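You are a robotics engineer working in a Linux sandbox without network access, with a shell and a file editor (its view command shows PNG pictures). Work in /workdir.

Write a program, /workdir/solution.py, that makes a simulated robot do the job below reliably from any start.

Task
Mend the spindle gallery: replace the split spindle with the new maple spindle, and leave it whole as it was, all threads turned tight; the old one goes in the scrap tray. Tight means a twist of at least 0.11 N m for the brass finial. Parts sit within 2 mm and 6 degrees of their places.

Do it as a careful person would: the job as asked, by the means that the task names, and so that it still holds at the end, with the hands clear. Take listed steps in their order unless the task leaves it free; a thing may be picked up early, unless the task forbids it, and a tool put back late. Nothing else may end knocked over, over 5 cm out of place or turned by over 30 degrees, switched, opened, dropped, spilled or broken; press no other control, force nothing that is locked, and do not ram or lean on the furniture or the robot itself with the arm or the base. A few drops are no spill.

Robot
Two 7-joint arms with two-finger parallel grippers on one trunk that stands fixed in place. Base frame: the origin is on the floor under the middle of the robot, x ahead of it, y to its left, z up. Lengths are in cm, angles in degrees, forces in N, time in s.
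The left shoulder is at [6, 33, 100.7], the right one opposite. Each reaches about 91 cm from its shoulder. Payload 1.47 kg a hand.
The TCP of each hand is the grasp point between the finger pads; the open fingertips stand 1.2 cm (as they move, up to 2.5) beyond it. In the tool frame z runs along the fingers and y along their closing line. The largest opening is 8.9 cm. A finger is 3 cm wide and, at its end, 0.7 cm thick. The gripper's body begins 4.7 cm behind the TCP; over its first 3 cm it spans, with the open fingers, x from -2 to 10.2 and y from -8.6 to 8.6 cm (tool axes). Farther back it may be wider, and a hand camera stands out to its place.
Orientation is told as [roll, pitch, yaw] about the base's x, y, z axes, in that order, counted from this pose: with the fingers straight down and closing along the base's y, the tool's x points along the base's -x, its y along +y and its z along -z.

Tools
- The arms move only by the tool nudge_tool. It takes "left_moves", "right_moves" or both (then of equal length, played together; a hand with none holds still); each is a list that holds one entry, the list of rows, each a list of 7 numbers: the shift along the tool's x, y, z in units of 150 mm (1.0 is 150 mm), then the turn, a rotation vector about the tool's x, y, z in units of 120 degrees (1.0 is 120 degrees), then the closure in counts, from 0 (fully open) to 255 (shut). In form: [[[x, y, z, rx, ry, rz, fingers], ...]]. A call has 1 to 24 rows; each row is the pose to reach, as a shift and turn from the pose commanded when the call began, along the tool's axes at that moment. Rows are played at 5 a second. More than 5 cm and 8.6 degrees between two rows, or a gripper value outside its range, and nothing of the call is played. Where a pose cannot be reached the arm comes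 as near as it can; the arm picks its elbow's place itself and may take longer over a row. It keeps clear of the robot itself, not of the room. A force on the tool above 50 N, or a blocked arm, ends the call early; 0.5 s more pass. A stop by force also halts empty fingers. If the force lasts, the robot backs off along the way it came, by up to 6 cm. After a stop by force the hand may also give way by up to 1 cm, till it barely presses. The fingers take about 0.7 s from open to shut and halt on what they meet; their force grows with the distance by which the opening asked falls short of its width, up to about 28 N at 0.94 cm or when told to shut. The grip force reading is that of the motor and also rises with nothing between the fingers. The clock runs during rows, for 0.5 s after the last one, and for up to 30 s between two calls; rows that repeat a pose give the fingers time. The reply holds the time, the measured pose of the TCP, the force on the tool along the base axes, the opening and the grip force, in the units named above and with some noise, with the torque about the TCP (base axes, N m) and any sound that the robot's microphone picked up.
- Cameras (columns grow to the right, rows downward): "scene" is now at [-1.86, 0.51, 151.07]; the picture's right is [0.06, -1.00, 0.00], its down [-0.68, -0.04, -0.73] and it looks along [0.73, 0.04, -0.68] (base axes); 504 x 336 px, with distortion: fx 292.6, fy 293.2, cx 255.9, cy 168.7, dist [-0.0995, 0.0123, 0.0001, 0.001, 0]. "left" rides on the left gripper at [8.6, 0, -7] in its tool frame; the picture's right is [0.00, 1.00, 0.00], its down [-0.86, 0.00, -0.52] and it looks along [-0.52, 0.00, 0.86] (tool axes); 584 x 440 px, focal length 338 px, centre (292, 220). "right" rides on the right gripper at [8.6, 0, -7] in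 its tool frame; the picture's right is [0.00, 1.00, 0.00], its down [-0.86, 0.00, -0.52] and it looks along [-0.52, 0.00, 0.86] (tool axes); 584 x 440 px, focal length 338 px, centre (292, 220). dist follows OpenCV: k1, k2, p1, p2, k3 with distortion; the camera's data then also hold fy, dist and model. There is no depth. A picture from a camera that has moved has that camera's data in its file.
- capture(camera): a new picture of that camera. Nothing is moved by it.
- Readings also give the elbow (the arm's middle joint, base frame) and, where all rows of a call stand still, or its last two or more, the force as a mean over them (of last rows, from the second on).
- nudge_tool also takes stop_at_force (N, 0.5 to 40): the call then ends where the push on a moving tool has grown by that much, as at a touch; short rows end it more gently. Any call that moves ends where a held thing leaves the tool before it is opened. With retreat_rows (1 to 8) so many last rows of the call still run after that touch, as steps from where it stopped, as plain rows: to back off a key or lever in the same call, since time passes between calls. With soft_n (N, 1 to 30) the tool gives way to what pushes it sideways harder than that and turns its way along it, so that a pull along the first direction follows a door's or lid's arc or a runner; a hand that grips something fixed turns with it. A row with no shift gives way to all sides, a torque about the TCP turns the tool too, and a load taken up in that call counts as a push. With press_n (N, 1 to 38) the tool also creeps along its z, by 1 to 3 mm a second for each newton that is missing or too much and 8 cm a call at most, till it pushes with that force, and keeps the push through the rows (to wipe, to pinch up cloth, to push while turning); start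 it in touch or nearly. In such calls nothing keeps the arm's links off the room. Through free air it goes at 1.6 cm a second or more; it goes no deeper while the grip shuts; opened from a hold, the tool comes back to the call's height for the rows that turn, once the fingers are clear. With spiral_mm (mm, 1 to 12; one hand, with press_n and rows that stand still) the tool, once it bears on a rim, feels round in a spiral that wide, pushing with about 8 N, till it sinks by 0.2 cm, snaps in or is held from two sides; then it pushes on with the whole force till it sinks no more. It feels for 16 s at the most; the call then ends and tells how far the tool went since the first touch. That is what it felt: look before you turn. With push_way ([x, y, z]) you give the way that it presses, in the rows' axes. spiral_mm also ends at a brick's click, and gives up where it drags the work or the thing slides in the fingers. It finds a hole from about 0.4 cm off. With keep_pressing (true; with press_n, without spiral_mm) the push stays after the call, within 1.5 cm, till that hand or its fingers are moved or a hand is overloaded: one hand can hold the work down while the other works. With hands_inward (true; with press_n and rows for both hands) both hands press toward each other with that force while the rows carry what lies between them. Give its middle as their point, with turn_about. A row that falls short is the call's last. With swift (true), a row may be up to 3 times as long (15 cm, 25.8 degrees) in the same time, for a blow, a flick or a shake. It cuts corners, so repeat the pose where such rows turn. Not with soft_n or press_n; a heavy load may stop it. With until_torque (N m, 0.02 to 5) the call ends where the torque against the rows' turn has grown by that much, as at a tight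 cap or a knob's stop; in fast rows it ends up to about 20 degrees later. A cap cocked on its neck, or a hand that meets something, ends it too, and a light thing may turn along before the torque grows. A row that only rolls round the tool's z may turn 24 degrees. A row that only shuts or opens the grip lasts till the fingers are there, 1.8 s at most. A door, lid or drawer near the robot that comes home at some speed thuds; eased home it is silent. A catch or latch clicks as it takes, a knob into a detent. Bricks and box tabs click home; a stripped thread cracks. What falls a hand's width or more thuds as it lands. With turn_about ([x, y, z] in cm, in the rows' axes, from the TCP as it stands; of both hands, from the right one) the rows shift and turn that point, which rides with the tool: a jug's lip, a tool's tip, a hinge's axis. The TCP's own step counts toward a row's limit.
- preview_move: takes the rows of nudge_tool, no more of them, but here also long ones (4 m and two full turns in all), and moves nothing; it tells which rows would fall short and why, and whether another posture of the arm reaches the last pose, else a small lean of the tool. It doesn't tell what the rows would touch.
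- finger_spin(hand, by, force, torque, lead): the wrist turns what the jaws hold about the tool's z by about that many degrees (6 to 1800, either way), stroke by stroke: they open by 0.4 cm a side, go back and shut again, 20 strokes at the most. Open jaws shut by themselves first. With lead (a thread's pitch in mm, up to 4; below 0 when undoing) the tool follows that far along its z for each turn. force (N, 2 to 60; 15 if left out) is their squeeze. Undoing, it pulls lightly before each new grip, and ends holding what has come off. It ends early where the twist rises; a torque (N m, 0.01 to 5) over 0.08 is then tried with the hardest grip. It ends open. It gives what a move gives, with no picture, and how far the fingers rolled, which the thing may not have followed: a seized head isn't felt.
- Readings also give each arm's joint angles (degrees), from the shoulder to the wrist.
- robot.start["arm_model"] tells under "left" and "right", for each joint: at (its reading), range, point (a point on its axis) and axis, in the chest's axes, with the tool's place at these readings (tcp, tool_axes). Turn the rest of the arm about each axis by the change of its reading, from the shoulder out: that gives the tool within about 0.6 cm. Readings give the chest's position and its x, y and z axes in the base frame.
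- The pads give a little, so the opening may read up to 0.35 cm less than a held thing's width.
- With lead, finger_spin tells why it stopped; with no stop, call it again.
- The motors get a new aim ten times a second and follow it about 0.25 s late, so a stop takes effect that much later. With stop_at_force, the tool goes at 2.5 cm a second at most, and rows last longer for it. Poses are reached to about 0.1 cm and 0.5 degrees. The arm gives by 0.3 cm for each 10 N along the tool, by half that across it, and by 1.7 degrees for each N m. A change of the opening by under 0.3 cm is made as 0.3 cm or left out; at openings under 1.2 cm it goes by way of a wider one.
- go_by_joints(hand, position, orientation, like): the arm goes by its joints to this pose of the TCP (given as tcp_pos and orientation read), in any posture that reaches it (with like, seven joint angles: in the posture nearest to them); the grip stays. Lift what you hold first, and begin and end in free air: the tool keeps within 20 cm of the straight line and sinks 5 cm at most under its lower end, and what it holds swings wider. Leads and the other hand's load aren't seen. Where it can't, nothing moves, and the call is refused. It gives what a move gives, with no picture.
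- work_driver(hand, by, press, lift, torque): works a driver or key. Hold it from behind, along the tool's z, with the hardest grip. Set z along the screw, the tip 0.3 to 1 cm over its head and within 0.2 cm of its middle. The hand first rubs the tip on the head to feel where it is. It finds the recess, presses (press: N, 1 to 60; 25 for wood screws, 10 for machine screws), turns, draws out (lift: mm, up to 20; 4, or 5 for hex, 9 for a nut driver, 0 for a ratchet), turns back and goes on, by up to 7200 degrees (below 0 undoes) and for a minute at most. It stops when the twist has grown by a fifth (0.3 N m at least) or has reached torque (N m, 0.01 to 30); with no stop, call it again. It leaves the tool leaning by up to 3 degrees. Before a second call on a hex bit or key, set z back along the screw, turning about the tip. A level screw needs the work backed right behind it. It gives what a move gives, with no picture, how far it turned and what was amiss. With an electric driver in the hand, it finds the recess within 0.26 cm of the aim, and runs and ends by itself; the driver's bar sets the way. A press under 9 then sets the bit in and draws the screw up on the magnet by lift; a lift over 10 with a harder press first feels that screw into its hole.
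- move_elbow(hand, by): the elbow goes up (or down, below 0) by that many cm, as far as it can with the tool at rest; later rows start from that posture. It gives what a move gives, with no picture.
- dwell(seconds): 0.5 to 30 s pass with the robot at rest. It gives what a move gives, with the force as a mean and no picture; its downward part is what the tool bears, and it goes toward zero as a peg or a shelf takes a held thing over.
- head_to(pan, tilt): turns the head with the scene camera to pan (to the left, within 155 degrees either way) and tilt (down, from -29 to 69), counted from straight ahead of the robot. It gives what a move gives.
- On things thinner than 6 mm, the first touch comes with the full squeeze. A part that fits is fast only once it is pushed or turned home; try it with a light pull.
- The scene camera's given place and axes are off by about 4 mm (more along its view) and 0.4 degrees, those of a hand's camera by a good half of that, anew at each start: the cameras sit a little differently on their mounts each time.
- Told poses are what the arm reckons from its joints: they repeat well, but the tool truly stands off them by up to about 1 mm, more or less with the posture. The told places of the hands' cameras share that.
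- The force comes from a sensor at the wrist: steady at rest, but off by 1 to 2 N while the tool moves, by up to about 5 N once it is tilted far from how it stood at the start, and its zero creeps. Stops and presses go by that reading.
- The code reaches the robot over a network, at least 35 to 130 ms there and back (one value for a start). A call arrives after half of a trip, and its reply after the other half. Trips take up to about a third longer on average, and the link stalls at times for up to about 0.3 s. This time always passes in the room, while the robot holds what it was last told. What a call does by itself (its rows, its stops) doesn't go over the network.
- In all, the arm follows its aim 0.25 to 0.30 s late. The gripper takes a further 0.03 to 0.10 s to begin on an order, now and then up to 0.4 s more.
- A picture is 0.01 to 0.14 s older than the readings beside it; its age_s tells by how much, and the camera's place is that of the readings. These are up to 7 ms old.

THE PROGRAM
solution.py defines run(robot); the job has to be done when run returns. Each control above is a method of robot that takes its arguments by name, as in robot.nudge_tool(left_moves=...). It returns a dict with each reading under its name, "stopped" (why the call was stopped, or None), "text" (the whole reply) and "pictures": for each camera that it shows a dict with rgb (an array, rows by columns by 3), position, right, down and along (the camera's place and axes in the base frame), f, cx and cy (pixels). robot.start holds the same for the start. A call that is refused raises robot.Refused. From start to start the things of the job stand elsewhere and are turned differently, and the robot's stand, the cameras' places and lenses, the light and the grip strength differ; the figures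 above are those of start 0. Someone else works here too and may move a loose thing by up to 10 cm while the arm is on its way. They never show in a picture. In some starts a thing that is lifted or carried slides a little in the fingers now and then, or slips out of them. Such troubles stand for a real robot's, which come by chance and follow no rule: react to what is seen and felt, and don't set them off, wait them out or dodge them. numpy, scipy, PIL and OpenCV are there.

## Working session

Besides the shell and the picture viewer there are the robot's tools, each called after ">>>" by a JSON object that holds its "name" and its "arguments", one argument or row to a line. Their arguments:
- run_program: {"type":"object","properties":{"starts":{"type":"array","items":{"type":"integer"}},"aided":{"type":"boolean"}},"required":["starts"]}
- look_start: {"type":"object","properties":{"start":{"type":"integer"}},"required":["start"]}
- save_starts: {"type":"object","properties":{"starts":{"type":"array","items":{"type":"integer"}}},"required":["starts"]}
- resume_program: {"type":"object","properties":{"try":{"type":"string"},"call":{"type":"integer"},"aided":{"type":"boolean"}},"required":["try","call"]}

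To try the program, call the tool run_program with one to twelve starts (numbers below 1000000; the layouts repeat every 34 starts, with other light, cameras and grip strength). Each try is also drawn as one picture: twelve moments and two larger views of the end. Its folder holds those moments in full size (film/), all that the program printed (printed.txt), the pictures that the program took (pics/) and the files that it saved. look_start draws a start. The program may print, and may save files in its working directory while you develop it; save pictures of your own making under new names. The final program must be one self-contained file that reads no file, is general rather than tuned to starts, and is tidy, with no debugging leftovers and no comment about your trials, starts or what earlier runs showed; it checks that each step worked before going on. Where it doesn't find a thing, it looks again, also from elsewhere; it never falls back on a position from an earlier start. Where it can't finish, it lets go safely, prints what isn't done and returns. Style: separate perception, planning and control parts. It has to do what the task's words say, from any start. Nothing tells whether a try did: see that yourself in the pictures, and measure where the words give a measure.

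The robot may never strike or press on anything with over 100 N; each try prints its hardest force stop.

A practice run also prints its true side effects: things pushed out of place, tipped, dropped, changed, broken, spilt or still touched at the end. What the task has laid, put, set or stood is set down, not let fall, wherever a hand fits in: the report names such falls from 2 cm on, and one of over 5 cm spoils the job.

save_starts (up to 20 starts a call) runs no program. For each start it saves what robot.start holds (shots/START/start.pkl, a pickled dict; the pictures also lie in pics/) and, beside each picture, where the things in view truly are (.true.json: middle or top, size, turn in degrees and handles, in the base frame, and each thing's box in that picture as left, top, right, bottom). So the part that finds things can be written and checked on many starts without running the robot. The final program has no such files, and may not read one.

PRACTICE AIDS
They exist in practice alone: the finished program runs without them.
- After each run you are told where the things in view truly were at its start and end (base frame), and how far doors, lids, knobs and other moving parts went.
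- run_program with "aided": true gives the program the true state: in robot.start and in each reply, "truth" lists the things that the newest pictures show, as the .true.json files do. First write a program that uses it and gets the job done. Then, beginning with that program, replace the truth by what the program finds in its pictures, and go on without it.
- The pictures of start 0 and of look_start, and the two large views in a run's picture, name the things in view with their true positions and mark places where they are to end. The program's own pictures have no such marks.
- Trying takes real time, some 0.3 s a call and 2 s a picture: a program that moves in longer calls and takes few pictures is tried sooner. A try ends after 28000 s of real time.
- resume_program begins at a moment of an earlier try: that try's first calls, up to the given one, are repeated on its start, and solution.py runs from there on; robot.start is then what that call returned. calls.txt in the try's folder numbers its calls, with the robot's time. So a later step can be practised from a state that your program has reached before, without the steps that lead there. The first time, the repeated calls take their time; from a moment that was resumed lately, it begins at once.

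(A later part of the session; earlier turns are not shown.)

```bash
cd /workdir; cat src/world.py; cat src/tip.py src/inject.py
```

```text
class Kind(NamedTuple):
    """What a sort of part is like."""
    shape: Body
    axis: int       # the index of its long axis
    sink: float     # how deep it goes into or over its seat
    pulls: tuple    # the stretches by which it comes off there, each with the force that it may take
    rests: tuple    # the axes with which it can lie or stand on the bench,
    slopes: tuple   # and the slopes at which it may lean on something
    lean: float     # the lean of the tool that it is best taken with
    neck: float     # how far over its middle it is taken when it stands,
    depth: float    # and how far the fingers then reach below that
    spots: tuple    # how far from its middle it can be taken when it lies, the best first

    @property
    def length(self):
        """From its middle to its farthest end."""
        return np.abs(self.shape.cloud()).max()


LYING = turn("y", 90)
NUDGES = ((0.12, 0), (-0.12, 0), (0, 0.2), (0, -0.2))
RAILS = Kind(RAIL, axis=0, sink=2.3, pulls=((1.2, 3), (1.2, 3)), rests=(np.eye(3), turn("x", 90)), slopes=(2, 5, 9),
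             lean=25, neck=0, depth=0, spots=(2.6, 0, -2.6, 5.5, -5.5))
FINIALS = Kind(FINIAL, axis=2, sink=THREAD + FINIAL_BORE, pulls=((FINIAL_BORE, 3), (0.7, 1.6)),
               rests=(np.eye(3), LYING, turn("y", 126)), slopes=(), lean=0, neck=0, depth=1.3, spots=(0,))
SPINDLES = Kind(SPINDLE, axis=2, sink=0.9, pulls=((1.0, 3),), rests=(LYING, np.eye(3)), slopes=(8, 16, 26, 38),
                lean=0, neck=2.6, depth=2.5, spots=(3.2, -3.2, 0))


class Part:
    """A part of the job, which is "seated", "loose", "held" or "lost".

    `seat` is its place in the gallery and `parking` where it is best set down, both in the gallery's
    axes. `body` is where it was last seen.
    """

    def __init__(self, name, kind, seat, parking=(0, 12)):
        self.name, self.kind, self.tone, self.parking = name, kind, golden, parking
        self.seat, self.body, self.state, self.tight = kind.shape.at(seat), None, "seated", False


class World:
    """Where the things of the job are."""

    def __init__(self, base):
        self.rail = Part("rail", RAILS, (0, 0, RAIL_SEAT), (46, 12))
        self.finials = [Part("right finial", FINIALS, (STUDS[0], 0, FINIAL_SEAT), (-17, 12)),
                        Part("left finial", FINIALS, (STUDS[1], 0, FINIAL_SEAT), (33, 2))]
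        self.spindles = [Part("maple spindle", SPINDLES, (x, 0, SPINDLE_SEAT)) for x in SOCKETS]
        self.parts = [self.rail, *self.finials, *self.spindles]
        self.base = self.plinth = self.holder = self.tray = self.split = self.spare = self.charts = None
        self.move_base(base)

    @property
    def bench(self):
        return self.base.p[2]

    def move_base(self, base):
        self.base, self.plinth = base, PLINTH.riding(base)
        for part in self.seated():
            part.body = part.seat.riding(base)

    def add_spare(self, body, split):
        """Note the new spindle, which stands as `body` in its holder and is to take the seat of `split`."""
        self.split, split.name, split.tone = split, "split spindle", dark_brown
        self.spare = self.spindles[self.spindles.index(split)] = Part("new spindle", SPINDLES, split.seat.p)
        self.spare.body, self.spare.state = body, "loose"
        self.parts.append(self.spare)
        self.holder = HOLDER.at(body.p - UP * SPARE_SEAT, self.base.R)

    def seat(self, part):
        part.body, part.state = part.seat.riding(self.base), "seated"

    def clutter(self, body):
        """The share of the bench under `body` that was not seen to be bare."""
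        return 1 - self.charts[bare].under(body, self.bench)

    def lookalike(self, body, tone):
        """How much of `tone` was seen from the start where `body` stands, on things that are no parts."""
        return self.charts[tone].under(body, round(body.p[2]))

    def seated(self):
        return [part for part in self.parts if part.state == "seated"]

    def gallery(self):
        return [self.base, *(part.body for part in self.seated())]

    def bodies(self, *without):
        """Everything that is known to stand somewhere."""
        parts = [part.body for part in self.parts if part.state in ("seated", "loose")]
        return [body for body in (self.base, self.plinth, self.holder, self.tray, *parts)
                if body and all(body is not other for other in without)]


def standing(body, kind):
    return abs(body.R[2, kind.axis]) > 0.75


def resting(shape, R, floor):
    """`shape` with the axes `R`, standing on `floor` over the origin."""
    body = shape.at(np.zeros(3), R)
    return body.at(UP * (floor - body.cloud()[:, 2].min()))


def mark_of(result):
    return result[1]


def pixels_for(views, body, length):
    return length * views[0].focal[0] / min(np.linalg.norm(view.eye - body.p) for view in views)


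def find_gallery(views, middle, half, yaws):
    """The base of the assembled gallery within `half` of `middle`, or None."""
    poses = [World(BASE.at(UP * BENCH_HEIGHT, turn("z", yaw))).gallery() for yaw in yaws]
    heights = BENCH_HEIGHT + np.array([BASE_TOP - 0.1, SPINDLE_SEAT, RAIL_SEAT, FINIAL_SEAT])
    score, base = Map(views, golden, middle, half, 0.5).search(poses, heights, 1.5, 1)[0]
    guess = World(base)
    base, found = fit(views, guess.gallery(), (1, 1, 0, 0, 0, 3), [guess.plinth], pixels_for(views, base, 0.7))
    return base if score > 0.2 and found > 0.5 else None


def calibrate(views, world, camera):
    """Correct the camera's mount and the gallery's place by views of it from several sides."""
    def fit_from(place):
        guess, camera.mount[:] = World(base.at(np.r_[place[:2], world.bench])), 0
        fitted = fit(views, guess.gallery(), (0.5, 0.5, 0.12, 0, 0, 1), [guess.plinth], 12, mount=camera.mount)
        return *fitted, camera.mount.copy()

    base = fit(views, world.gallery(), (1, 1, 0, 0, 0, 1), [world.plinth], 22)[0]
    for aside in (0.8, 0.3):
        places = base.point([(0, 0, 0), (aside, 0, 0), (-aside, 0, 0), (0, aside, 0), (0, -aside, 0)])
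        base, found, camera.mount[:] = max(map(fit_from, places), key=mark_of)
    if found < 0.6:
        camera.mount[:] = 0
        return False
    camera.base = base
    world.move_base(base)
    return True


def find_tray(views, world):
    known, slab = world.bodies(world.tray), Body([block(14, 8, 0, 2)])
    poses = [[slab.at(UP * world.bench, turn("z", yaw))] for yaw in range(0, 180, 6)]
    chart = Map(views, steel_blue, world.base.p, (36, 52), 0.5, known)
    score, place = chart.search(poses, [world.bench + 1.2], 1.5, 1)[0]
    guesses = [TRAY.at((x, y, 0)).riding(place) for x, y in product((-0.7, 0, 0.7), repeat=2)]
    tray, found = max((fit(views, [guess], (1, 1, 0, 0, 0, 4), known, pixels_for(views, place, 0.5))
                       for guess in guesses), key=mark_of)
    return tray if score > 0.35 and found > 0.3 else None


def find_spare(views, world):
    """The maple spindle that stands upright beside the gallery, or None."""
    known, upright = world.bodies(), SPINDLE.at(UP * (world.bench + SPARE_SEAT))
    chart = Map(views, golden, world.base.p, (30, 45), 0.25, known)
    for _, body in chart.search([[upright]], world.bench + np.array([2.0, 3.5, 5, 6.5, 8.2]), 0.8, 3):
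        body, found = fit(views, [body], (0.5, 0.5, 0, 0, 0, 0), known)
        if found > 0.45 and share(views, body, golden, known) > 0.6:
            return body
    return None


def find_split(views, world):
    """The one dark spindle in the row, or None."""
    glows = [share(views, part.body, glow, world.bodies(part.body)) for part in world.spindles]
    darkest, second, *_ = np.argsort(glows)
    return world.spindles[darkest] if glows[darkest] < glows[second] - 0.35 else None


def take_stock(views, world):
    """Note the tray, the new spindle, the split one and what else the bench holds. False if one does not show."""
    world.tray = find_tray(views, world)
    spare, split = find_spare(views, world), find_split(views, world)
    if not (world.tray and spare and split):
        return False
    world.add_spare(spare, split)
    world.charts = {tone: Map(views, tone, world.base.p, (36, 70), 0.5, world.bodies())
                    for tone in (bare, golden, dark_brown)}
    return True


def see_base(view, world, load=()):
    """Follow the gallery's base, which has some play in its plinth."""
    world.move_base(view.camera.base)
    group = [world.base, *(part.body for part in world.seated() if part.kind is SPINDLES)]
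    base, found = fit([view], group, (0.3, 0.3, 0, 0, 0, 0.5), [*world.bodies(*group), *load], 7)
    if found > 0.4 and np.linalg.norm(base.p - world.base.p) < 0.5:
        world.move_base(base)


def holes_show(views, rail, places, others):
    """Whether the rail's top shows holes at `places` along it; None where none of them is in view."""
    spots = rail.point([(x + aside, 0, 0.7) for aside in (0, -1.1, 1.1) for x in places])
    depths = []
    for view in views:
        if unit(view.eye - rail.p) @ rail.R[:, 2] > 0.25:
            shown = view.sees(spots + 0.05 * rail.R[:, 2], [rail, *others]).reshape(3, -1).all(axis=0)
            hole, *beside = sample(glow(view), view.project(spots).reshape(3, -1, 2))
            depths += list((np.minimum(*beside) - hole)[shown])
    return bool(np.median(depths) > 0.3) if depths else None


def right_way_up(views, rail, others):
    """`rail`, turned over if the sockets for the spindles show that to be how it lies."""
    over = rail.at(rail.p, rail.R @ turn("x", 180))
    on_top, below = (holes_show(views, body, SOCKETS, others) for body in (rail, over))
    return over if on_top or below is False else rail


def in_sight(views, world, part):
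    """Whether enough of a part can show in one of `views`, and from high enough, to judge by."""
    return any(view.sees(part.body.cloud(), world.bodies(part.body)).mean() > 0.3
               for view in views if unit(view.eye - part.body.p)[2] > 0.15)


def match_part(views, world, part, body, slack, bias=1.0):
    """Fit `part` where `body` stands, within about `slack`. Gives the body and a mark from 0 to 1.

    It is taken to be higher, lower or tipped only if that fits better by `bias`.
    """
    known = world.bodies(part.body)
    reach = np.clip(pixels_for(views, body, slack), 3, 14)
    swing = np.degrees(slack / part.kind.length) + 1
    body, found = fit(views, [body], (slack, slack, 0.03, 0, 0, swing), known, reach)
    free, better = fit(views, [body], (slack, slack, 0.5, 5, 5, swing), known, reach)
    if better > found + bias and free.cloud()[:, 2].min() > world.bench - 0.25:
        body, found = free, better
    if part.kind is RAILS and holes_show(views, body, STUDS, known) is False:
        found /= 3
    return body, found * min(1.0, share(views, body, part.tone, known) / 0.6)


def leaning(body, kind, slope):
    """A lying `body` with one end raised, so that it has `slope`."""
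    axis = body.R[:, kind.axis]
    raised = resting(kind.shape, rotation(np.cross(axis, UP) * slope) @ body.R, body.cloud()[:, 2].min())
    return raised.at(raised.p + body.p * [1, 1, 0])


def seek_part(views, world, part, radius):
    """Search within `radius` of a part's last place, and the seats that it may have fallen into.

    Gives the best match and its mark.
    """
    kind = part.kind
    half = max(radius, kind.length + radius / 2) + 4
    chart = Map(views, part.tone, part.body.p, (half, half), 0.25, world.bodies(world.tray))
    seat = part.seat.riding(world.base)
    guesses, propped = [seat.at(seat.p + UP * kind.sink * k) for k in (0, 0.5, 1)], []
    if kind is SPINDLES:
        guesses.append(SPINDLE.at(world.holder.p + UP * SPARE_SEAT))
    for R in kind.rests:
        lowest = resting(kind.shape, R, world.bench)
        upright, height = standing(lowest, kind), lowest.p[2] - world.bench
        yaws = [0] if upright else range(0, 360, 15) if kind is FINIALS else range(0, 180, 3 if kind is RAILS else 12)
        poses = [[lowest.at(lowest.p, turn("z", yaw) @ R)] for yaw in yaws]
        for score, body in chart.search(poses, world.bench + height * np.array([0.5, 1, 1.4]), 0.9, 4):
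            if (np.abs(world.tray.local(body.p)[:2]) < [7, 4]).all():
                body = body.at(body.p + UP * TRAY_FLOOR)
            if score > 0.15:
                step = 30 if kind is FINIALS and not upright else 360
                guesses += [body.at(body.p, turn("z", yaw) @ body.R) for yaw in range(0, 360, step)]
                if not upright:
                    propped += [leaning(body, kind, way * slope) for slope in kind.slopes for way in (1, -1)]

    def rated(guess, bias):
        body, mark = match_part(views, world, part, guess, 0.5, bias)
        return body, mark * (1 - max(chart.spill(body), world.lookalike(body, part.tone)))

    def best_of(guesses, bias):
        for keep in (5, 1):
            matches = sorted((rated(guess, bias) for guess in guesses), key=mark_of)
            guesses = [body for body, _ in matches[-keep:]]
        return matches[-1]

    body, mark = best_of(guesses, 0.2)
    if propped:
        other, better = best_of(propped, 0)
        if better > mark + 0.05:
            body, mark = other, better
    if kind is RAILS:       # its ends look alike, so it is taken to have turned as little as may be
        way = 0 if body.R[:, 0] @ part.body.R[:, 0] > 0 else 180
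        body = right_way_up(views, body.at(body.p, body.R @ turn("z", way)), world.bodies())
    return body, mark


def tilted(hold, angle, slide=0.0):
    """`hold`, turned between the pads by `angle` and shifted by `slide`."""
    R = turn("y", angle)
    return hold.at(PADS + R @ (hold.p - PADS) + slide, R @ hold.R)


def see_hold(view, world, part, tool, holds):
    """How `part` lies in the fingers, in the tool's axes, or None. `holds` are the ways in which it lay before."""
    known, hold = world.bodies(), holds[-1]
    freedom = (0.3, 0.15, 0.5, 0, 3, 0.5 if part.kind is RAILS else 0)

    def match(guess, reach):
        return fit([view], [guess.riding(tool)], freedom, known, reach, tool.R)

    best, most = max((match(guess, 6) for guess in holds), key=mark_of)
    if most < 0.7:
        best, most = max(((best, most), *(match(hold.at(hold.p + (x, 0, z)), 4) for x, z in NUDGES)), key=mark_of)
    if most < 0.65:
        tilts = (0,) if part.kind is FINIALS else (0, -10, 10, -22, 22, -35, 35)
        least = max(most + 0.15, 0.6)
        for way, slide, tilt in product((0, -30, 30, -60), (0.4, 0.8, 1.2, 1.7, 2.3), tilts):
            slid, found = match(tilted(hold, tilt, turn("y", way) @ UP * slide), 7)
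            if found - abs(tilt) / 400 > least:
                best, most, least = slid, found, found - abs(tilt) / 400
    return best.within(tool) if most > 0.45 else None

# ---- development only: lay the rail upside down or on its side, then recover ----
def roll_drop(s, rail, x, y):
    w = s.world
    goal = Bench(w, rail, [turn('z', k) @ w.base.R.T @ RAIL.at((0, 0, 0), w.base.R @ turn('x', 0 if rail.body.R[2, 2] > 0 else 180)).R for k in (0, 180)], (x, 12))
    s.take(rail, choose_grasp(w, [goal], s.hand.side, [], 0.1)); s.check_hold()
    target, grasp = goal.placement(Room(w), s.hand.side, s.hold)
    s.hover(target, grasp, 6); h = s.hand; p0 = h.pose; c = s.hold.riding(p0).p
    A = 72
    def rolled(a, dz):
        R = rotation(-w.base.R[:, 0] * a); q = Pose(c + R @ (p0.p - c) + UP * dz + w.base.R[:, 1] * (y - 12) * a / A, p0.yaw, p0.lean); q.R = R @ p0.R; return q
    h.play([rolled(a, 0) for a in np.linspace(0, A, 12)[1:]] + [rolled(A, -d) for d in (1, 2, 2.4, 2.4)])
    rail.body, rail.state, s.load, s.hold = s.hold.riding(h.tool), 'lost', None, None
    h.open(6.0); q = h.pose
    back = [rolled(A, -2.4) for k in range(3)]
    for k, b in enumerate(back): b.p = b.p - b.R[:, 2] * (k + 1) * 1.5
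    h.play(back + [rolled(A, 0), rolled(A, 3)] + [rolled(a, 3) for a in np.linspace(A, 0, 12)[1:]]); h.take_measured_pose()
def cycle(s):
    w = s.world; rng = np.random.default_rng(); rail = w.rail
    for f in w.finials: s.bring(f, parking)
    front = lambda w, p: Bench(w, p, [np.eye(3), turn('z', 180)], (22, 12))
    class Turned(Bench):
        def reached(g): return False
    for k in range(3):
        tr('BRING trial', k)
        try:
            s.bring(rail, lambda w, p: Turned(w, p, [turn('z', 180)], ((15, 12), (0, 12), (40, 12))[k])); s.find(rail)
            if k == 2: s.bring(rail, Seat)
            else: s.bring(rail, parking)
            tr('RECOVERED'); s.find(rail) if k < 2 else None
        except (Trouble, Mishap) as t: tr('MISHAP FAILED', t); s.back_off()
Job.steps = lambda s: [('survey', s.survey), ('cycle', lambda: cycle(s))]
Job.note = lambda s, part, m: tr('MISHAP', part.name, m, ps(s.hand.pose), s.hand.width)
_find = Job.find
def find2(s, part):
    try: _find(s, part)
    finally:
        c = [t for t in STATE['truth'] if t['name'] == NAMES.get(part.name, part.name) and 'centre' in t]
        tr('TRUE', *[(s.world.base.local(np.array(t['centre'])).round(1), t['tilt'], t['yaw']) for t in c])
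Job.find = find2
wrapf(G_, 'plan_tip', lambda r, w, rail: tr('TIP', rail.body.R[:, 2] @ w.base.R, r and (r[0], ps(r[1]))))
wrapf(G_, 'plan_flip', lambda r, w, rail: tr('FLIP', r and (r[0].side, ps(r[0].pose))))
_flip, _hplay, WAY = Job.flip, Hand.play, [None]
def flip2(s, rail, grasp, way, hold):
    _flip(s, rail, grasp, way, hold)
def hplay(h, poses, **o):
    if poses is not WAY[0]: return _hplay(h, poses, **o)
    for k in range(0, len(poses), 4):
        _hplay(h, poses[k:k + 4]); tr('   flip', ps(h.pose), h.read('ft_force'), h.read('wrist_torque'), h.width)
Job.flip, Hand.play = flip2, hplay

# ---- development only: drops at random moments of a carry ----
INJ = dict(left=None, load=None, count=0, job=None, rng=None)
CHANCE, MOST, ONLY = 0.6, 3, ('split spindle', 'new spindle')
_play, _init = Hand.play, Arms.__init__
def init(s, robot):
    _init(s, robot); INJ['job'] = s
    INJ['rng'] = np.random.default_rng(int(robot.start['pictures']['scene']['rgb'].astype(int).sum()))
Arms.__init__ = init
def play(s, poses, **o):
    job, rng = INJ['job'], INJ['rng']
    if job.load is not INJ['load']:
        INJ['load'], INJ['left'] = job.load, None
        if job.load and INJ['count'] < MOST and (ONLY is None or job.load.name in ONLY) and rng.random() < CHANCE: INJ['left'] = rng.uniform(1.5, 48)
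    if job.load and INJ['left'] is not None and s.closure == SHUT:
        prev = s.pose
        for k, p in enumerate(poses):
            INJ['left'] -= np.linalg.norm(p.p - prev.p); prev = p
            if INJ['left'] < 0:
                INJ['left'] = None; INJ['count'] += 1
                k0 = max(k - 2, 0); m = s.moves(poses[k0:k + 1]) if False else None
                if k0: _play(s, poses[:k0], **o)
                rows = poses[k0:k + 2]; m = s.moves(rows); wide = int((WIDEST - s.width - 0.8) * 30.4)
                for r in m[s.side + '_moves'][0][k - k0:]: r[6] = wide
                s.reply = s.robot.nudge_tool(**m); s.take_measured_pose()
                try: _play(s, [s.pose] * 2)
                except Mishap: pass
                tr('DROP', job.load.name, job.world.base.local(job.hold.riding(s.tool).p))
                raise Mishap('dropped')
    return _play(s, poses, **o)
Hand.play = play
```

```bash
cd /workdir; ls runs | tail -5; ls runs/*054* | head; for d in runs/*054*/*/; do echo $d; grep -n -E "SEEK|seek|TRUE|BRING|MISHAP|RECOV" $d/*.txt | cut -c1-260 | head -30; done; cat rp.py; cat t_false.py
```

```text
053_start311
054_start230
054_start238
054_start239
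054_start240
runs/054_start230:
calls.txt
film
film.png
log.pkl
pics
printed.txt
solution.py
trace.txt

runs/054_start230/film/
runs/054_start230/pics/
runs/054_start238/film/
runs/054_start238/pics/
runs/054_start239/film/
runs/054_start239/pics/
runs/054_start240/film/
runs/054_start240/pics/
from dev import *
src('geometry','shapes','parts','view','world','plan'); from dev import *
def entry(r,i): return load(r)[i]
def rview(e):
    c=Camera(); c.mount=e['mount'].copy(); c.cast=e['cast']; pic=dict(e['pic']); pic['rgb']=cv2.imdecode(pic['rgb'],1)
    return View(pic,c,None if e['cam']=='scene' else rtool(e))
def rtool(e): return fingers(round(e['width'],1)).at(*e['tool'])
def rworld(e):
    s=e['world']; w=World(BASE.at(*s['base'])); w.tray=s['tray'] and TRAY.at(*s['tray'])
    P=s['parts']
    if len(P)>8: w.add_spare(SPINDLE.at(*P[8][2]),[p for p,q in zip(w.parts,P) if q[0]=='split spindle'][0]); w.holder=HOLDER.at(*s['holder'])
    for p,q in zip(w.parts,P): p.state=q[1]; p.body=p.kind.shape.at(*q[2])
    w.clutter=lambda b:0
    return w
def part_of(w,name): return [p for p in w.parts if p.name==name][0]
def show(items,name='a'):
    ims=[]
    for e,extra in items:
        v=rview(e); ims.append(lab(draw(v,extra,1) if extra else v.picture['rgb'],'%d %s'%(e['n'],e['tag'][-30:])))
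    sheet(ims,name=name)
if __name__=='__main__':
    L=load(sys.argv[1]); show([(L[int(i)],[]) for i in sys.argv[2:]])
from rp import *
import multiprocessing as mp
def charts(L,w):
    sv=[e for e in L if 'survey' in e['tag'] and e['cam']!='scene']; w0=rworld([e for e in L if 'survey' not in e['tag']][0])
    vs=[rview(x) for x in sv]
    for v,x in zip(vs,sv): v.camera.mount[:]=[y for y in L if y['cam']==x['cam']][-1]['mount']
    w.charts={t:Map(vs,t,w0.base.p,(36,70),0.5,w0.bodies()) for t in (bare,golden,dark_brown)}
def job(a):
    r,name=a; L=load(r); idx=[i for i,e in enumerate(L) if 'find' in e['tag']]
    run=[idx[0]]
    for i in idx[1:]:
        if i!=run[-1]+1: break
        run.append(i)
    es=[L[i] for i in run]; w=rworld(es[-1]); charts(L,w); vs=[rview(e) for e in es]
    k={'rail':RAILS,'finial':FINIALS}.get(name,SPINDLES); p=Part(name,k,(0,0,40)); p.state='lost'; p.body=k.shape.at(w.base.point((10,0,0)))
    if name=='split': p.tone=dark_brown
    b,m=seek_part(vs,w,p,60); la=w.lookalike; w.lookalike=lambda *a:0; b0,m0=seek_part(vs,w,p,60)
    return r,name,len(vs),'before %.2f'%m0,w.base.local(b0.p).round(),'now %.2f'%m,w.base.local(b.p).round()
if __name__=='__main__':
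    with mp.Pool(8) as P:
        for x in P.map(job,list(product(['054_start238','054_start239','054_start240','054_start230'],['rail','finial','spindle','split']))): print(*x)grep: runs/054_start230/film//*.txt: No such file or directory
grep: runs/054_start230/pics//*.txt: No such file or directory
grep: runs/054_start238/film//*.txt: No such file or directory
grep: runs/054_start238/pics//*.txt: No such file or directory
grep: runs/054_start239/film//*.txt: No such file or directory
grep: runs/054_start239/pics//*.txt: No such file or directory
grep: runs/054_start240/film//*.txt: No such file or directory
grep: runs/054_start240/pics//*.txt: No such file or directory
```

```bash
cd /workdir; cat src/view.py; cat src/log.py
```

```text
# --------------------------------------------------------------------------------------
# Perception
# --------------------------------------------------------------------------------------

COLOUR_AXES = np.array([[0.33, 0.33, 0.33], [0.7, 0, -0.7], [-0.7, 1.4, -0.7]], np.float32)
MOUNT_FREEDOM = (0.2, 0.2, 0.3, 0.2, 0.2, 0.2)


def sample(image, pixels):
    pixels = np.asarray(pixels, np.float32)
    return cv2.remap(image, pixels[..., 0], pixels[..., 1], cv2.INTER_LINEAR, borderMode=cv2.BORDER_REPLICATE)


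def ramp(values, low, high):
    return np.clip((values - low) / (high - low), 0, 1)


class Camera:
    """What has been learned of a camera: how it sits on its mount, how warm it shows the bench, and
    where it first saw the gallery's base. Each arm reckons its place a little differently."""

    def __init__(self):
        self.mount, self.cast, self.base = np.zeros(6), None, None


class View:
    """A picture with its camera. `hand` is the body of the fingers that stand in it."""

    def __init__(self, picture, camera, hand=None):
        self.picture, self.camera = picture, camera
        self.rgb = cv2.GaussianBlur(picture["rgb"].astype(np.float32), (0, 0), 0.6)
        self.size = np.array(self.rgb.shape[1::-1])
        self.given_axes = np.array([picture[k] for k in ("right", "down", "along")], float).T
        self.focal = np.array([picture["f"], picture.get("fy", picture["f"])])
        self.centre = np.array([picture["cx"], picture["cy"]]) - 0.5
        self.bend = picture.get("dist", (0, 0))[:2]
        self.clear = 1 - self.cover([hand] if hand else [], 5)
        self.clear[:2] = self.clear[-2:] = self.clear[:, :2] = self.clear[:, -2:] = 0
        light, warmth = self.rgb.mean(axis=2), np.log((self.rgb[..., 0] + 10) / (self.rgb[..., 2] + 10))
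        if camera.cast is None:
            camera.cast = np.percentile(warmth[light > np.median(light)], 35)
        self.warmth, self.light = warmth - np.float32(camera.cast), light / np.float32(np.percentile(light, 80))

    @property
    def eye(self):
        return self.picture["position"] + self.given_axes @ self.camera.mount[:3]

    def project(self, points):
        local = (points - self.eye) @ self.given_axes @ rotation(self.camera.mount[3:])
        flat = local[..., :2] / np.maximum(local[..., 2:], 0.01)
        r2 = np.minimum((flat ** 2).sum(-1, keepdims=True), 3)
        return flat * (1 + self.bend[0] * r2 + self.bend[1] * r2 ** 2) * self.focal + self.centre

    def cover(self, bodies, margin=0):
        """The mask of the pixels that `bodies` cover."""
        mask = np.zeros(self.rgb.shape[:2], np.uint8)
        for body in bodies:
            for solid in body.solids:
                rings = np.clip(self.project(body.point(solid.rings)), -3000, 3000).round().astype(np.int32)
                for pair in zip(rings, rings[1:]):
                    cv2.fillConvexPoly(mask, cv2.convexHull(np.concatenate(pair)), 1)
        return cv2.dilate(mask, np.ones((2 * margin + 1,) * 2, np.uint8))

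    def sees(self, points, bodies):
        """Which of `points` are in the picture and hidden neither by `bodies` nor by the fingers."""
        columns, rows = np.clip(self.project(points), 0, self.size - 1).round().astype(int).T
        seen = self.clear[rows, columns] > 0
        sight = self.eye - points[seen]
        steps = np.r_[0.06, np.arange(0.15, 3, 0.15), np.arange(3, 10, 0.35), np.arange(10, 26, 0.8)]
        steps = np.minimum(steps, np.linalg.norm(sight, axis=1, keepdims=True))
        path = points[seen, None] + unit(sight)[:, None] * steps[..., None]
        hidden = np.zeros(len(path), bool)
        for body in bodies:
            hidden[~hidden] = body.holds(path[~hidden]).any(axis=1)
        seen[seen] = ~hidden
        return seen


def golden(view):
    """How much each pixel looks like maple or brass."""
    return ramp(view.warmth, 0.5, 0.72)


def dark_brown(view):
    return ramp(view.warmth, 0.1, 0.25) * ramp(view.light, 0.5, 0.38)


def steel_blue(view):
    return ramp(view.warmth, -0.06, -0.16) * ramp(view.light, 0.12, 0.2)


def bare(view):
    return ramp(np.abs(view.warmth), 0.35, 0.25) * ramp(view.light, 0.5, 0.62)


def glow(view):
    """High on light, warm wood; low on dark wood and in holes."""
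    return view.warmth + np.log(view.light + 0.01)


def share(views, body, tone, others=()):
    """The mean of `tone` over what shows of `body`; 0 where next to nothing of it shows."""
    local = body.local(body.cloud())
    size = np.ptp(local, axis=0)
    core, values = body.point(local * (1 - 0.45 * size.min() / size)), [np.zeros(3)]
    for view in views:
        shown = view.sees(core, others)
        if shown.any():
            values.append(sample(tone(view), view.project(core[shown])[:, None])[:, 0])
    return float(np.concatenate(values).mean())


class Edges:
    """The outline of some bodies in a view, kept in the axes of the first."""

    def __init__(self, view, bodies, others):
        middle, along, outward = map(np.concatenate, zip(*(body.outline(view.eye) for body in bodies)))
        seen = view.sees(middle + 0.03 * outward, [*bodies, *others])
        middle, along = middle[seen], along[seen]
        run = view.project(middle + along / 2) - view.project(middle - along / 2)
        self.view, self.local = view, bodies[0].local(middle)
        self.normal = unit(run[:, ::-1] * [1, -1])
        self.length = np.minimum(np.linalg.norm(run, axis=1), 6)
        self.target = self.strength = None

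    def match(self, body, reach):
        """Take the strongest edge in the picture across each piece, within about `reach` pixels."""
        pixels = self.view.project(body.point(self.local))
        steps = np.arange(-2 * reach - 2, 2 * reach + 2.1, 0.5)
        across = pixels[:, None] + steps[:, None] * self.normal[:, None]
        aside = self.normal[:, None, ::-1] * [1.3, -1.3]
        colours = sum(sample(self.view.rgb, across + k * aside) for k in (-1, 0, 1)) / 3
        change = np.linalg.norm((colours[:, 3:] - colours[:, :-3]) @ COLOUR_AXES.T, axis=2)
        change /= colours.mean(axis=(1, 2))[:, None] + 40
        offsets = (steps[4:-1] + steps[1:-4]) / 2
        before, here, after = change[:, :-2], change[:, 1:-1], change[:, 2:]
        strength = here / (here + 0.08) * ((here >= before) & (here > after))
        pick = np.arange(len(here)), np.argmax(strength * np.exp(-0.5 * (offsets / reach) ** 2), axis=1)
        bend = np.minimum(before[pick] - 2 * here[pick] + after[pick], -1e-6)
        offset = offsets[pick[1]] + np.clip(0.25 * (before[pick] - after[pick]) / bend, -0.25, 0.25)
        self.target, self.strength = pixels + offset[:, None] * self.normal, strength[pick]

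    def misses(self, body):
        return ((self.view.project(body.point(self.local)) - self.target) * self.normal).sum(1)


def fit(views, bodies, freedom, others=(), reach=6, axes=np.eye(3), mount=None):
    """Move `bodies` as one till their outlines lie on the edges in `views`.

    `freedom` tells how far they may be off, as shifts along and turns about `axes`, and `reach`
    how many pixels that may be. A `mount` that is given is corrected as well. Gives the first
    body as it was moved and the share of the outline that was found.
    """
    scale = np.r_[freedom, MOUNT_FREEDOM if mount is not None else np.zeros(6)]
    free, x = np.flatnonzero(scale), np.zeros(12)
    mount = np.zeros(6) if mount is None else mount
    first, lead = mount.copy(), bodies[0]

    def moved(x):
        step = x * scale
        mount[:] = first + step[6:]
        return lead.at(lead.p + axes @ step[:3], rotation(axes @ step[3:6]) @ lead.R)

    def misses(x):
        now = moved(x)
        return np.concatenate([edges.misses(now) for edges in outlines])

    for stage, pixels in enumerate(np.geomspace(reach, 1.5, 6)):
        now = moved(x)
        if stage % 2 == 0:
            group = [body.within(lead).riding(now) for body in bodies]
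            outlines = [edges for edges in (Edges(view, group, others) for view in views) if len(edges.local)]
            if not outlines:
                return now, 0.0
        for edges in outlines:
            edges.match(now, pixels)
        length = np.concatenate([edges.length for edges in outlines])
        strength = np.concatenate([edges.strength for edges in outlines])
        miss, step, width = misses(x), np.zeros(len(free)), 0.4 * pixels
        slopes = np.array([(misses(x + 0.01 * np.eye(12)[k]) - miss) / 0.01 for k in free]).T
        for _ in range(6):
            weight = length / 6 * (strength * width / (width ** 2 + (miss + slopes @ step) ** 2)) ** 2
            step = -np.linalg.solve(slopes.T @ (slopes * weight[:, None]) + np.eye(len(free)),
                                    slopes.T @ (weight * miss) + x[free])
        x[free] += step
    found = length * ramp(strength, 0.12, 0.5) * np.exp(-0.5 * misses(x) ** 2)
    return moved(x), float(found.sum() / (length.sum() + 10))


class Map:
    """A grid over the bench about `middle`, on which a tone is seen from above."""

    def __init__(self, views, tone, middle, half, step, known=()):
        self.step = step
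        xs, ys = (c + np.arange(-h, h + step / 2, step) for c, h in zip(middle, half))
        self.grid = np.stack(np.meshgrid(xs, ys, [0.0], indexing="ij"), axis=-1)[:, :, 0]
        self.layers = [(view, tone(view), (view.clear * (1 - view.cover(known, 2))).astype(np.float32))
                       for view in views]
        self.levels = {}

    def level(self, z):
        if z not in self.levels:
            total, count = 0, 0
            for view, tone, shown in self.layers:
                pixels = view.project(self.grid + UP * z)
                weight = sample(shown, pixels)
                total, count = total + weight * sample(tone, pixels), count + weight
            self.levels[z] = total / np.maximum(count, 1)
        return self.levels[z]

    def under(self, body, z):
        """The mean of the tone at the height `z` where `body` stands."""
        cells = (body.cloud() - self.grid[0, 0])[:, None, 1::-1] / self.step
        return float(sample(self.level(z), cells).mean())

    def match(self, bodies, heights, rim):
        """For each place: how well cuts through `bodies` at `heights` fill with the tone, and
        how free of it they are within `rim` around. The bodies stand about x = y = 0."""
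        radius = max(np.abs(body.cloud()[:, :2]).max() for body in bodies) + 1.5 * rim
        ticks = np.arange(-int(radius / self.step), int(radius / self.step) + 1) * self.step
        patch = np.stack(np.meshgrid(ticks, ticks, [0.0], indexing="ij"), axis=-1)[:, :, 0]
        score = 0
        for z in heights:
            inside = np.any([body.holds(patch + UP * z, 0.01) for body in bodies], axis=0)
            gap = cv2.distanceTransform((~inside).astype(np.uint8), cv2.DIST_L2, 3) * self.step
            around = (gap > 0.4 * rim) & (gap < 1.4 * rim)
            kernel = inside / max(inside.sum(), 1) - around / max(around.sum(), 1)
            score += cv2.filter2D(self.level(round(z, 1)), -1, kernel, borderType=cv2.BORDER_CONSTANT)
        return score / len(heights)

    def spill(self, body):
        """The mean of the tone just around `body`, where nothing known stands."""
        total, count = 0, 50
        for view, tone, shown in self.layers:
            rim = int(np.clip(0.2 * view.focal[0] / np.linalg.norm(view.eye - body.p), 2, 5))
            ring = (view.cover([body], 3 * rim) - view.cover([body], rim)) * shown
            total, count = total + (tone * ring).sum(), count + ring.sum()
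        return total / count

    def search(self, poses, heights, rim, count):
        """The `count` best places, each as its score and the lead body of one of the groups in `poses`."""
        scores = np.array([self.match(group, heights, rim) for group in poses])
        best, found = scores.max(axis=0), []
        for _ in range(count):
            cell = np.unravel_index(best.argmax(), best.shape)
            lead = poses[scores[(slice(None), *cell)].argmax()][0]
            found.append((float(best[cell]), lead.at(lead.p + self.grid[cell])))
            best[np.linalg.norm(self.grid - self.grid[cell], axis=2) < 3] = -1
        return found


# ---- development only ----
import pickle, sys, time, traceback
np.set_printoptions(precision=2, suppress=True, linewidth=200)
LOG, TRACE, STATE = [], open('trace.txt', 'w'), {'t': 0, 'n': 0, 'truth': []}
def tr(*a): print('%4d %4.0f' % (STATE['n'], STATE['t']), *a, file=TRACE); TRACE.flush()
class Spy:
    def __init__(s, r): s.r, s.start, s.Refused = r, r.start, r.Refused
    def __getattr__(s, name):
        f = getattr(s.r, name)
        def call(**kw):
            r = f(**kw); STATE['n'] += 1; STATE['t'] = r.get('time_s', STATE['t'])
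            STATE['live'] = r.get('truth', [])
            for sd in ('left', 'right'):
                q = r.get(sd + '_joint angles')
                if q is not None:
                    st = (abs(q[4]) > 90, q[5] < 0)
                    if st != STATE.get(sd, (False, False)): tr('WRIST', sd, q)
                    STATE[sd] = st
            if name == 'go_by_joints' and STATE['n'] > 8: tr('UNFOLD', r['stopped'])
            if name == 'capture': STATE['truth'] = r.get('truth', [])
            for l in r['text'].split('\n'):
                if 'sound' in l or 'heard' in l or 'thud' in l or 'crack' in l: tr('SOUND', l)
            if r.get('stopped'): tr('STOP', r['stopped'][:90])
            if name == 'preview_move' and 'short' in r['text']: tr('PREVIEW', r['text'][:150])
            return r
        return call
NAMES = {'rail': 'gallery rail', 'left finial': 'brass finial', 'right finial': 'brass finial', 'new spindle': 'new maple spindle'}
def err(part, body):
    if body is None: return None
    c = [t for t in STATE['truth'] if t['name'] == NAMES.get(part.name, part.name) and 'centre' in t]
    if not c: return 'at %s' % body.p
    p = body.p + (0.12 * body.R[:, 2] if part.kind is FINIALS else 0)
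    t = min(c, key=lambda t: np.linalg.norm(p - t['centre']))
    return 'err %s tilt %.0f/%s' % (p - t['centre'], np.degrees(np.arccos(np.clip(body.R[2, 2], -1, 1))), t['tilt'])
def ps(p): return '%s y%.0f l%.1f' % (p.p, p.yaw, p.lean)
def wrapf(owner, name, after=None, before=None):
    f = owner[name] if isinstance(owner, dict) else getattr(owner, name)
    def g(*a, **k):
        if before: before(*a, **k)
        r = f(*a, **k)
        if after: after(r, *a, **k)
        return r
    owner.__setitem__(name, g) if isinstance(owner, dict) else setattr(owner, name, g)
def pr(b): return None if b is None else (b.p, b.R)
def keep(view, job, *a, **k):
    w = job.world; pic = dict(view.picture); pic['rgb'] = cv2.imencode('.png', pic['rgb'])[1]
    tag = '/'.join(f.name for f in traceback.extract_stack()[-7:-2] if f.name not in ('g', 'call', '<lambda>', '<listcomp>', 'run', 'real_run'))
    cam = 'scene' if 'dist' in pic and np.any(pic['dist']) else job.hand.side
    LOG.append(dict(tag=tag, n=STATE['n'], cam=cam, pic=pic, truth=STATE['truth'], tool=pr(job.hand.tool), width=job.hand.width, hold=pr(job.hold), load=job.load and job.load.name,
        mount=job.cameras[cam].mount.copy(), cast=job.cameras[cam].cast,
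        world=w and dict(base=pr(w.base), tray=pr(w.tray), holder=pr(w.holder), parts=[(p.name, p.state, pr(p.body), p.seat.p) for p in w.parts])))
    tr('  pic', len(LOG) - 1, tag)
G_ = globals()
wrapf(Arms, 'look', keep); wrapf(Arms, 'look_from_head', keep)
wrapf(G_, 'match_part', lambda r, v, w, part, b, s, bias=0: tr('  match', part.name, 'mark %.2f moved' % r[1], r[0].p - b.p, err(part, r[0])) if sys._getframe(2).f_code.co_name == 'sight' else None)
wrapf(G_, 'see_hold', lambda r, v, w, part, tool, hs: tr('  hold', part.name, r and (r.p - hs[-1].p), err(part, (r or hs[-1]).riding(tool))))
wrapf(G_, 'seek_part', lambda r, v, w, part, rad: tr('  seek', part.name, rad, 'mark %.2f' % r[1], w.base.local(r[0].p), err(part, r[0])))
wrapf(G_, 'calibrate', lambda r, v, w, c: tr('  cal', r, c.mount, w.base.p, '%.2f' % bearing(w.base.R[:, 0])))
wrapf(G_, 'see_base', lambda r, v, w, l=(): l and tr('  seat', w.base.p, '%.2f' % bearing(w.base.R[:, 0])))
def fin(r, s, t, a, h):
    c = [x for x in STATE.get('live', []) if x['name'] == 'brass finial']
    if c: STATE.setdefault('fin', []).append('%.2f/%.2f/%.1f' % (s.hand.pose.p[2], s.hand.tool.p[2], min(c, key=lambda x: np.linalg.norm(x['centre'] - t.centre))['centre'][2]))
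wrapf(Job, 'regrip', fin)
wrapf(Job, 'unscrew', lambda r, s, f: tr('  unscrewed', *STATE.pop('fin', [])[::-1][:30:3][::-1]))
wrapf(G_, 'plan_grasp', lambda r, w, goal, *a: tr('grasp', goal.part.name, type(goal).__name__, r and (r.side, ps(r.pose), round(r.opening, 1))))
wrapf(G_, 'plan_drag', lambda r, w, part: tr('DRAG', part.name, w.base.local(part.body.p), r and (r[0], ps(r[1]), r[2].p - r[1].p)))
wrapf(Job, 'bring', before=lambda s, part, goal: tr('BRING', part.name, goal.__name__, part.state))
wrapf(Job, 'set_down', before=lambda s, goal, t, g: tr('set_down', t.p, ps(g.pose)))
wrapf(Job, 'insert', before=lambda s, goal, t, g: tr('insert', t.p, ps(g.pose)))
wrapf(Job, 'thread_takes', lambda r, s, z: tr('  thread takes', r))
wrapf(Job, 'note', before=lambda s, part, m: tr('MISHAP', part.name, m, ps(s.hand.pose), s.hand.width))
wrapf(Arms, 'let_go', before=lambda s, o, st: tr('  let go', s.hold.riding(s.hand.tool).p, st))
_feel = Hand.feel_down
def feel(s, by, limit):
    z0, p0, rows, w = s.wrench(), s.pose, [], s.wrench
    def wr():
        r = w(); rows.append(np.r_[s.pose.p - p0.p, s.pose.yaw - p0.yaw, r - z0]); return r
    s.wrench = wr
    try: _feel(s, by, limit)
    finally: del s.wrench
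    for r in rows:
        if np.abs(r[4:7]).max() > 0.8 or np.abs(r[7:]).max() > 0.08 or r is rows[-1]: tr('     ', r)
Hand.feel_down = feel
_draw = Arms.draw_off
def draw_off(s, zero):
    h = s.hand; rows, p = [], h.play
    def play(*a, **k):
        r = p(*a, **k); rows.append(h.read('ft_force')[2] - zero[2]); return r
    h.play = play
    try: r = _draw(s, zero)
    finally: del h.play
    tr('  draw', s.load.name, sys._getframe(1).f_code.co_name, r, np.array(rows).round(1)); return r
Arms.draw_off = draw_off
real_run = run
def run(robot):
    t = time.process_time()
    try: real_run(Spy(robot))
    finally:
        tr('cpu %.0f' % (time.process_time() - t)); pickle.dump(LOG, open('log.pkl', 'wb'))
```

```bash
cd /workdir; for d in runs/054*/; do echo $d; grep -n -E "seek|TRUE|BRING|MISHAP|RECOV" $d/trace.txt | cut -c1-200 | head -22; done
```

```text
runs/054_start230/
13:  40   62 BRING right finial parking seated
26: 198  344 BRING left finial parking seated
38: 280  468 BRING trial 0
39: 280  468 BRING rail <lambda> seated
53: 339  537   seek rail 14 mark 0.29 [  0.81 -11.51   3.15] err [ 23.49 -14.01   2.36] tilt 89/0
56: 345  549   seek rail 24 mark 0.13 [-0.05  0.35 10.3 ] err [ 11.64 -14.95   9.51] tilt 0/0
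62: 364  587   seek rail 60 mark 0.32 [ 42.11 -13.17   2.37] err [25.05 27.15  1.54] tilt 81/0
63: 364  587   seek rail 14 mark 0.25 [ 0.02 -0.07 10.27] err [ 12.1  -14.98   9.44] tilt 0/0
64: 364  587 TRUE (array([15.1, 12. ,  0.8]), 0, 90.0)
65: 364  587 MISHAP FAILED the rail is not to be found
66: 365  618 BRING trial 1
67: 365  618 BRING rail <lambda> loose
84: 424  685   seek rail 14 mark 0.17 [17.76 -9.51  3.59] err [21.45 15.83  2.79] tilt 89/0
87: 430  695   seek rail 24 mark 0.14 [ 0.34  0.5  12.6 ] err [11.44 -1.6  11.8 ] tilt 0/0
93: 449  724   seek rail 60 mark 0.27 [ 0.14  0.01 10.29] err [11.93 -1.87  9.46] tilt 0/0
94: 449  724   seek rail 14 mark 0.27 [ 0.14  0.01 10.29] err [11.93 -1.87  9.46] tilt 0/0
95: 449  724 TRUE (array([ 2.1, 11.9,  0.8]), 0, 90.0)
96: 449  724 MISHAP FAILED the rail is not to be found
97: 450  752 BRING trial 2
98: 450  752 BRING rail <lambda> loose
109: 480  793 MISHAP rail stopped in row 8 (left hand): the held thing left the tool [57.83 28.55 86.82] y90 l25.1 0.0
113: 491  806   seek rail 14 mark 0.82 [10.12 12.36  0.79] err [-0.02  0.09 -0.  ] tilt 0/0
runs/054_start238/
13:  40   62 BRING right finial parking seated
25: 184  315 BRING left finial parking seated
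37: 271  446 BRING trial 0
38: 271  446 BRING rail <lambda> seated
52: 330  512   seek rail 14 mark 0.13 [-0.02  0.3  10.3 ] err [ 11.57 -14.8    9.48] tilt 0/0
55: 336  521   seek rail 24 mark 0.13 [-0.18  0.5  11.47] err [ 11.37 -14.96  10.65] tilt 0/0
61: 356  560   seek rail 60 mark 0.18 [ 42.1  -19.83   1.33] err [31.65 27.29  0.57] tilt 90/0
62: 356  560   seek rail 14 mark 0.28 [ 38.58 -13.14   2.36] err [24.97 23.75  1.61] tilt 99/0
63: 356  560 TRUE (array([14.9, 11.9,  0.8]), 0, 90.0)
64: 356  560 MISHAP FAILED the rail is not to be found
65: 357  591 BRING trial 1
66: 357  591 BRING rail <lambda> loose
83: 417  657   seek rail 14 mark 0.11 [-0.11  0.43 10.29] err [11.54 -2.06  9.48] tilt 0/0
86: 423  668   seek rail 24 mark 0.13 [-0.37  0.43 12.61] err [11.55 -2.33 11.79] tilt 0/0
92: 442  693   seek rail 60 mark 0.18 [ 42.03 -19.78   1.3 ] err [31.6  40.12  0.54] tilt 90/0
93: 442  693   seek rail 14 mark 0.10 [-0.16  0.43 10.31] err [11.51 -2.13  9.55] tilt 0/0
94: 442  693 TRUE (array([ 2. , 11.9,  0.8]), 0, 90.0)
95: 442  693 MISHAP FAILED the rail is not to be found
96: 443  720 BRING trial 2
97: 443  720 BRING rail <lambda> loose
114: 502  788   seek rail 14 mark 0.34 [-0.11  0.11 11.45] err [ 11.97 -40.07  10.63] tilt 0/0
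117: 508  796   seek rail 24 mark 0.14 [ 0.25  0.56 11.45] err [ 11.52 -39.71  10.63] tilt 0/0
runs/054_start239/
13:  40   60 BRING right finial parking seated
25: 125  193 BRING left finial parking seated
38: 224  336 BRING trial 0
39: 224  336 BRING rail <lambda> seated
53: 282  402   seek rail 14 mark 0.26 [  0.41 -11.97   1.3 ] err [ 23.92 -14.61   0.6 ] tilt 90/0
56: 288  412   seek rail 24 mark 0.13 [ 0.42  0.69 11.46] err [ 11.26 -14.64  10.75] tilt 0/0
62: 308  450   seek rail 60 mark 0.38 [ 42.1  -12.89   3.04] err [24.74 27.12  2.24] tilt 99/0
63: 308  450   seek rail 14 mark 0.28 [ 38.31 -13.05   2.58] err [24.9  23.33  1.78] tilt 99/0
64: 308  450 TRUE (array([15. , 11.9,  0.8]), 0, 90.0)
65: 308  450 MISHAP FAILED the rail is not to be found
66: 309  481 BRING trial 1
67: 309  481 BRING rail <lambda> loose
84: 365  539   seek rail 14 mark 0.16 [ 0.06  0.13 10.3 ] err [11.7  -1.84  9.5 ] tilt 0/0
87: 371  547   seek rail 24 mark 0.22 [ 0.05  0.12 10.29] err [11.7  -1.85  9.49] tilt 0/0
93: 395  580   seek rail 60 mark 0.21 [ 42.11 -19.72   1.3 ] err [31.46 40.24  0.49] tilt 90/0
94: 395  580   seek rail 14 mark 0.07 [-0.03 -0.04 10.33] err [11.86 -1.93  9.53] tilt 0/0
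95: 395  580 TRUE (array([ 1.9, 11.8,  0.8]), 0, 90.0)
96: 395  580 MISHAP FAILED the rail is not to be found
97: 396  607 BRING trial 2
98: 396  607 BRING rail <lambda> loose
115: 461  680   seek rail 14 mark 0.80 [ 50.61 -13.38   2.57] err [25.42 10.52  1.86] tilt 90/0
116: 461  680 TRUE (array([40. , 12. ,  0.7]), 0, 90.0)
runs/054_start240/
13:  40   62 BRING right finial parking seated
26: 133  209 BRING left finial parking seated
38: 217  336 BRING trial 0
39: 217  336 BRING rail <lambda> seated
53: 276  405   seek rail 14 mark 0.31 [  0.21 -11.3    3.45] err [ 23.25 -14.48   2.7 ] tilt 89/0
56: 282  416   seek rail 24 mark 0.26 [-0.25  0.05 10.32] err [ 11.91 -15.01   9.57] tilt 0/0
62: 297  449   seek rail 60 mark 0.34 [ 42.03 -13.3    2.1 ] err [25.01 27.35  1.35] tilt 81/0
63: 297  449   seek rail 14 mark 0.27 [-0.1   0.03 10.34] err [ 11.92 -14.86   9.59] tilt 0/0
64: 297  449 TRUE (array([14.8, 11.9,  0.7]), 0, 90.0)
65: 297  449 MISHAP FAILED the rail is not to be found
66: 298  480 BRING trial 1
67: 298  480 BRING rail <lambda> loose
84: 359  543   seek rail 14 mark 0.07 [ 0.02  0.07 10.3 ] err [11.88 -2.04  9.56] tilt 0/0
87: 365  556   seek rail 24 mark 0.13 [-0.45  0.41 12.65] err [11.55 -2.52 11.9 ] tilt 0/0
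93: 380  578   seek rail 60 mark 0.33 [ 41.32 -13.29   2.38] err [24.99 39.34  1.63] tilt 81/0
94: 380  578   seek rail 14 mark 0.11 [-0.28  0.31 10.32] err [11.65 -2.34  9.57] tilt 0/0
95: 380  578 TRUE (array([ 2.1, 11.9,  0.7]), 0, 91.0)
96: 380  578 MISHAP FAILED the rail is not to be found
97: 381  605 BRING trial 2
98: 381  605 BRING rail <lambda> loose
115: 439  669   seek rail 14 mark 0.34 [-0.05  0.02 10.3 ] err [ 12.34 -40.01   9.55] tilt 0/0
118: 445  679   seek rail 24 mark 0.30 [ 55.83 -13.     3.29] err [25.02 15.95  2.54] tilt 81/0
```

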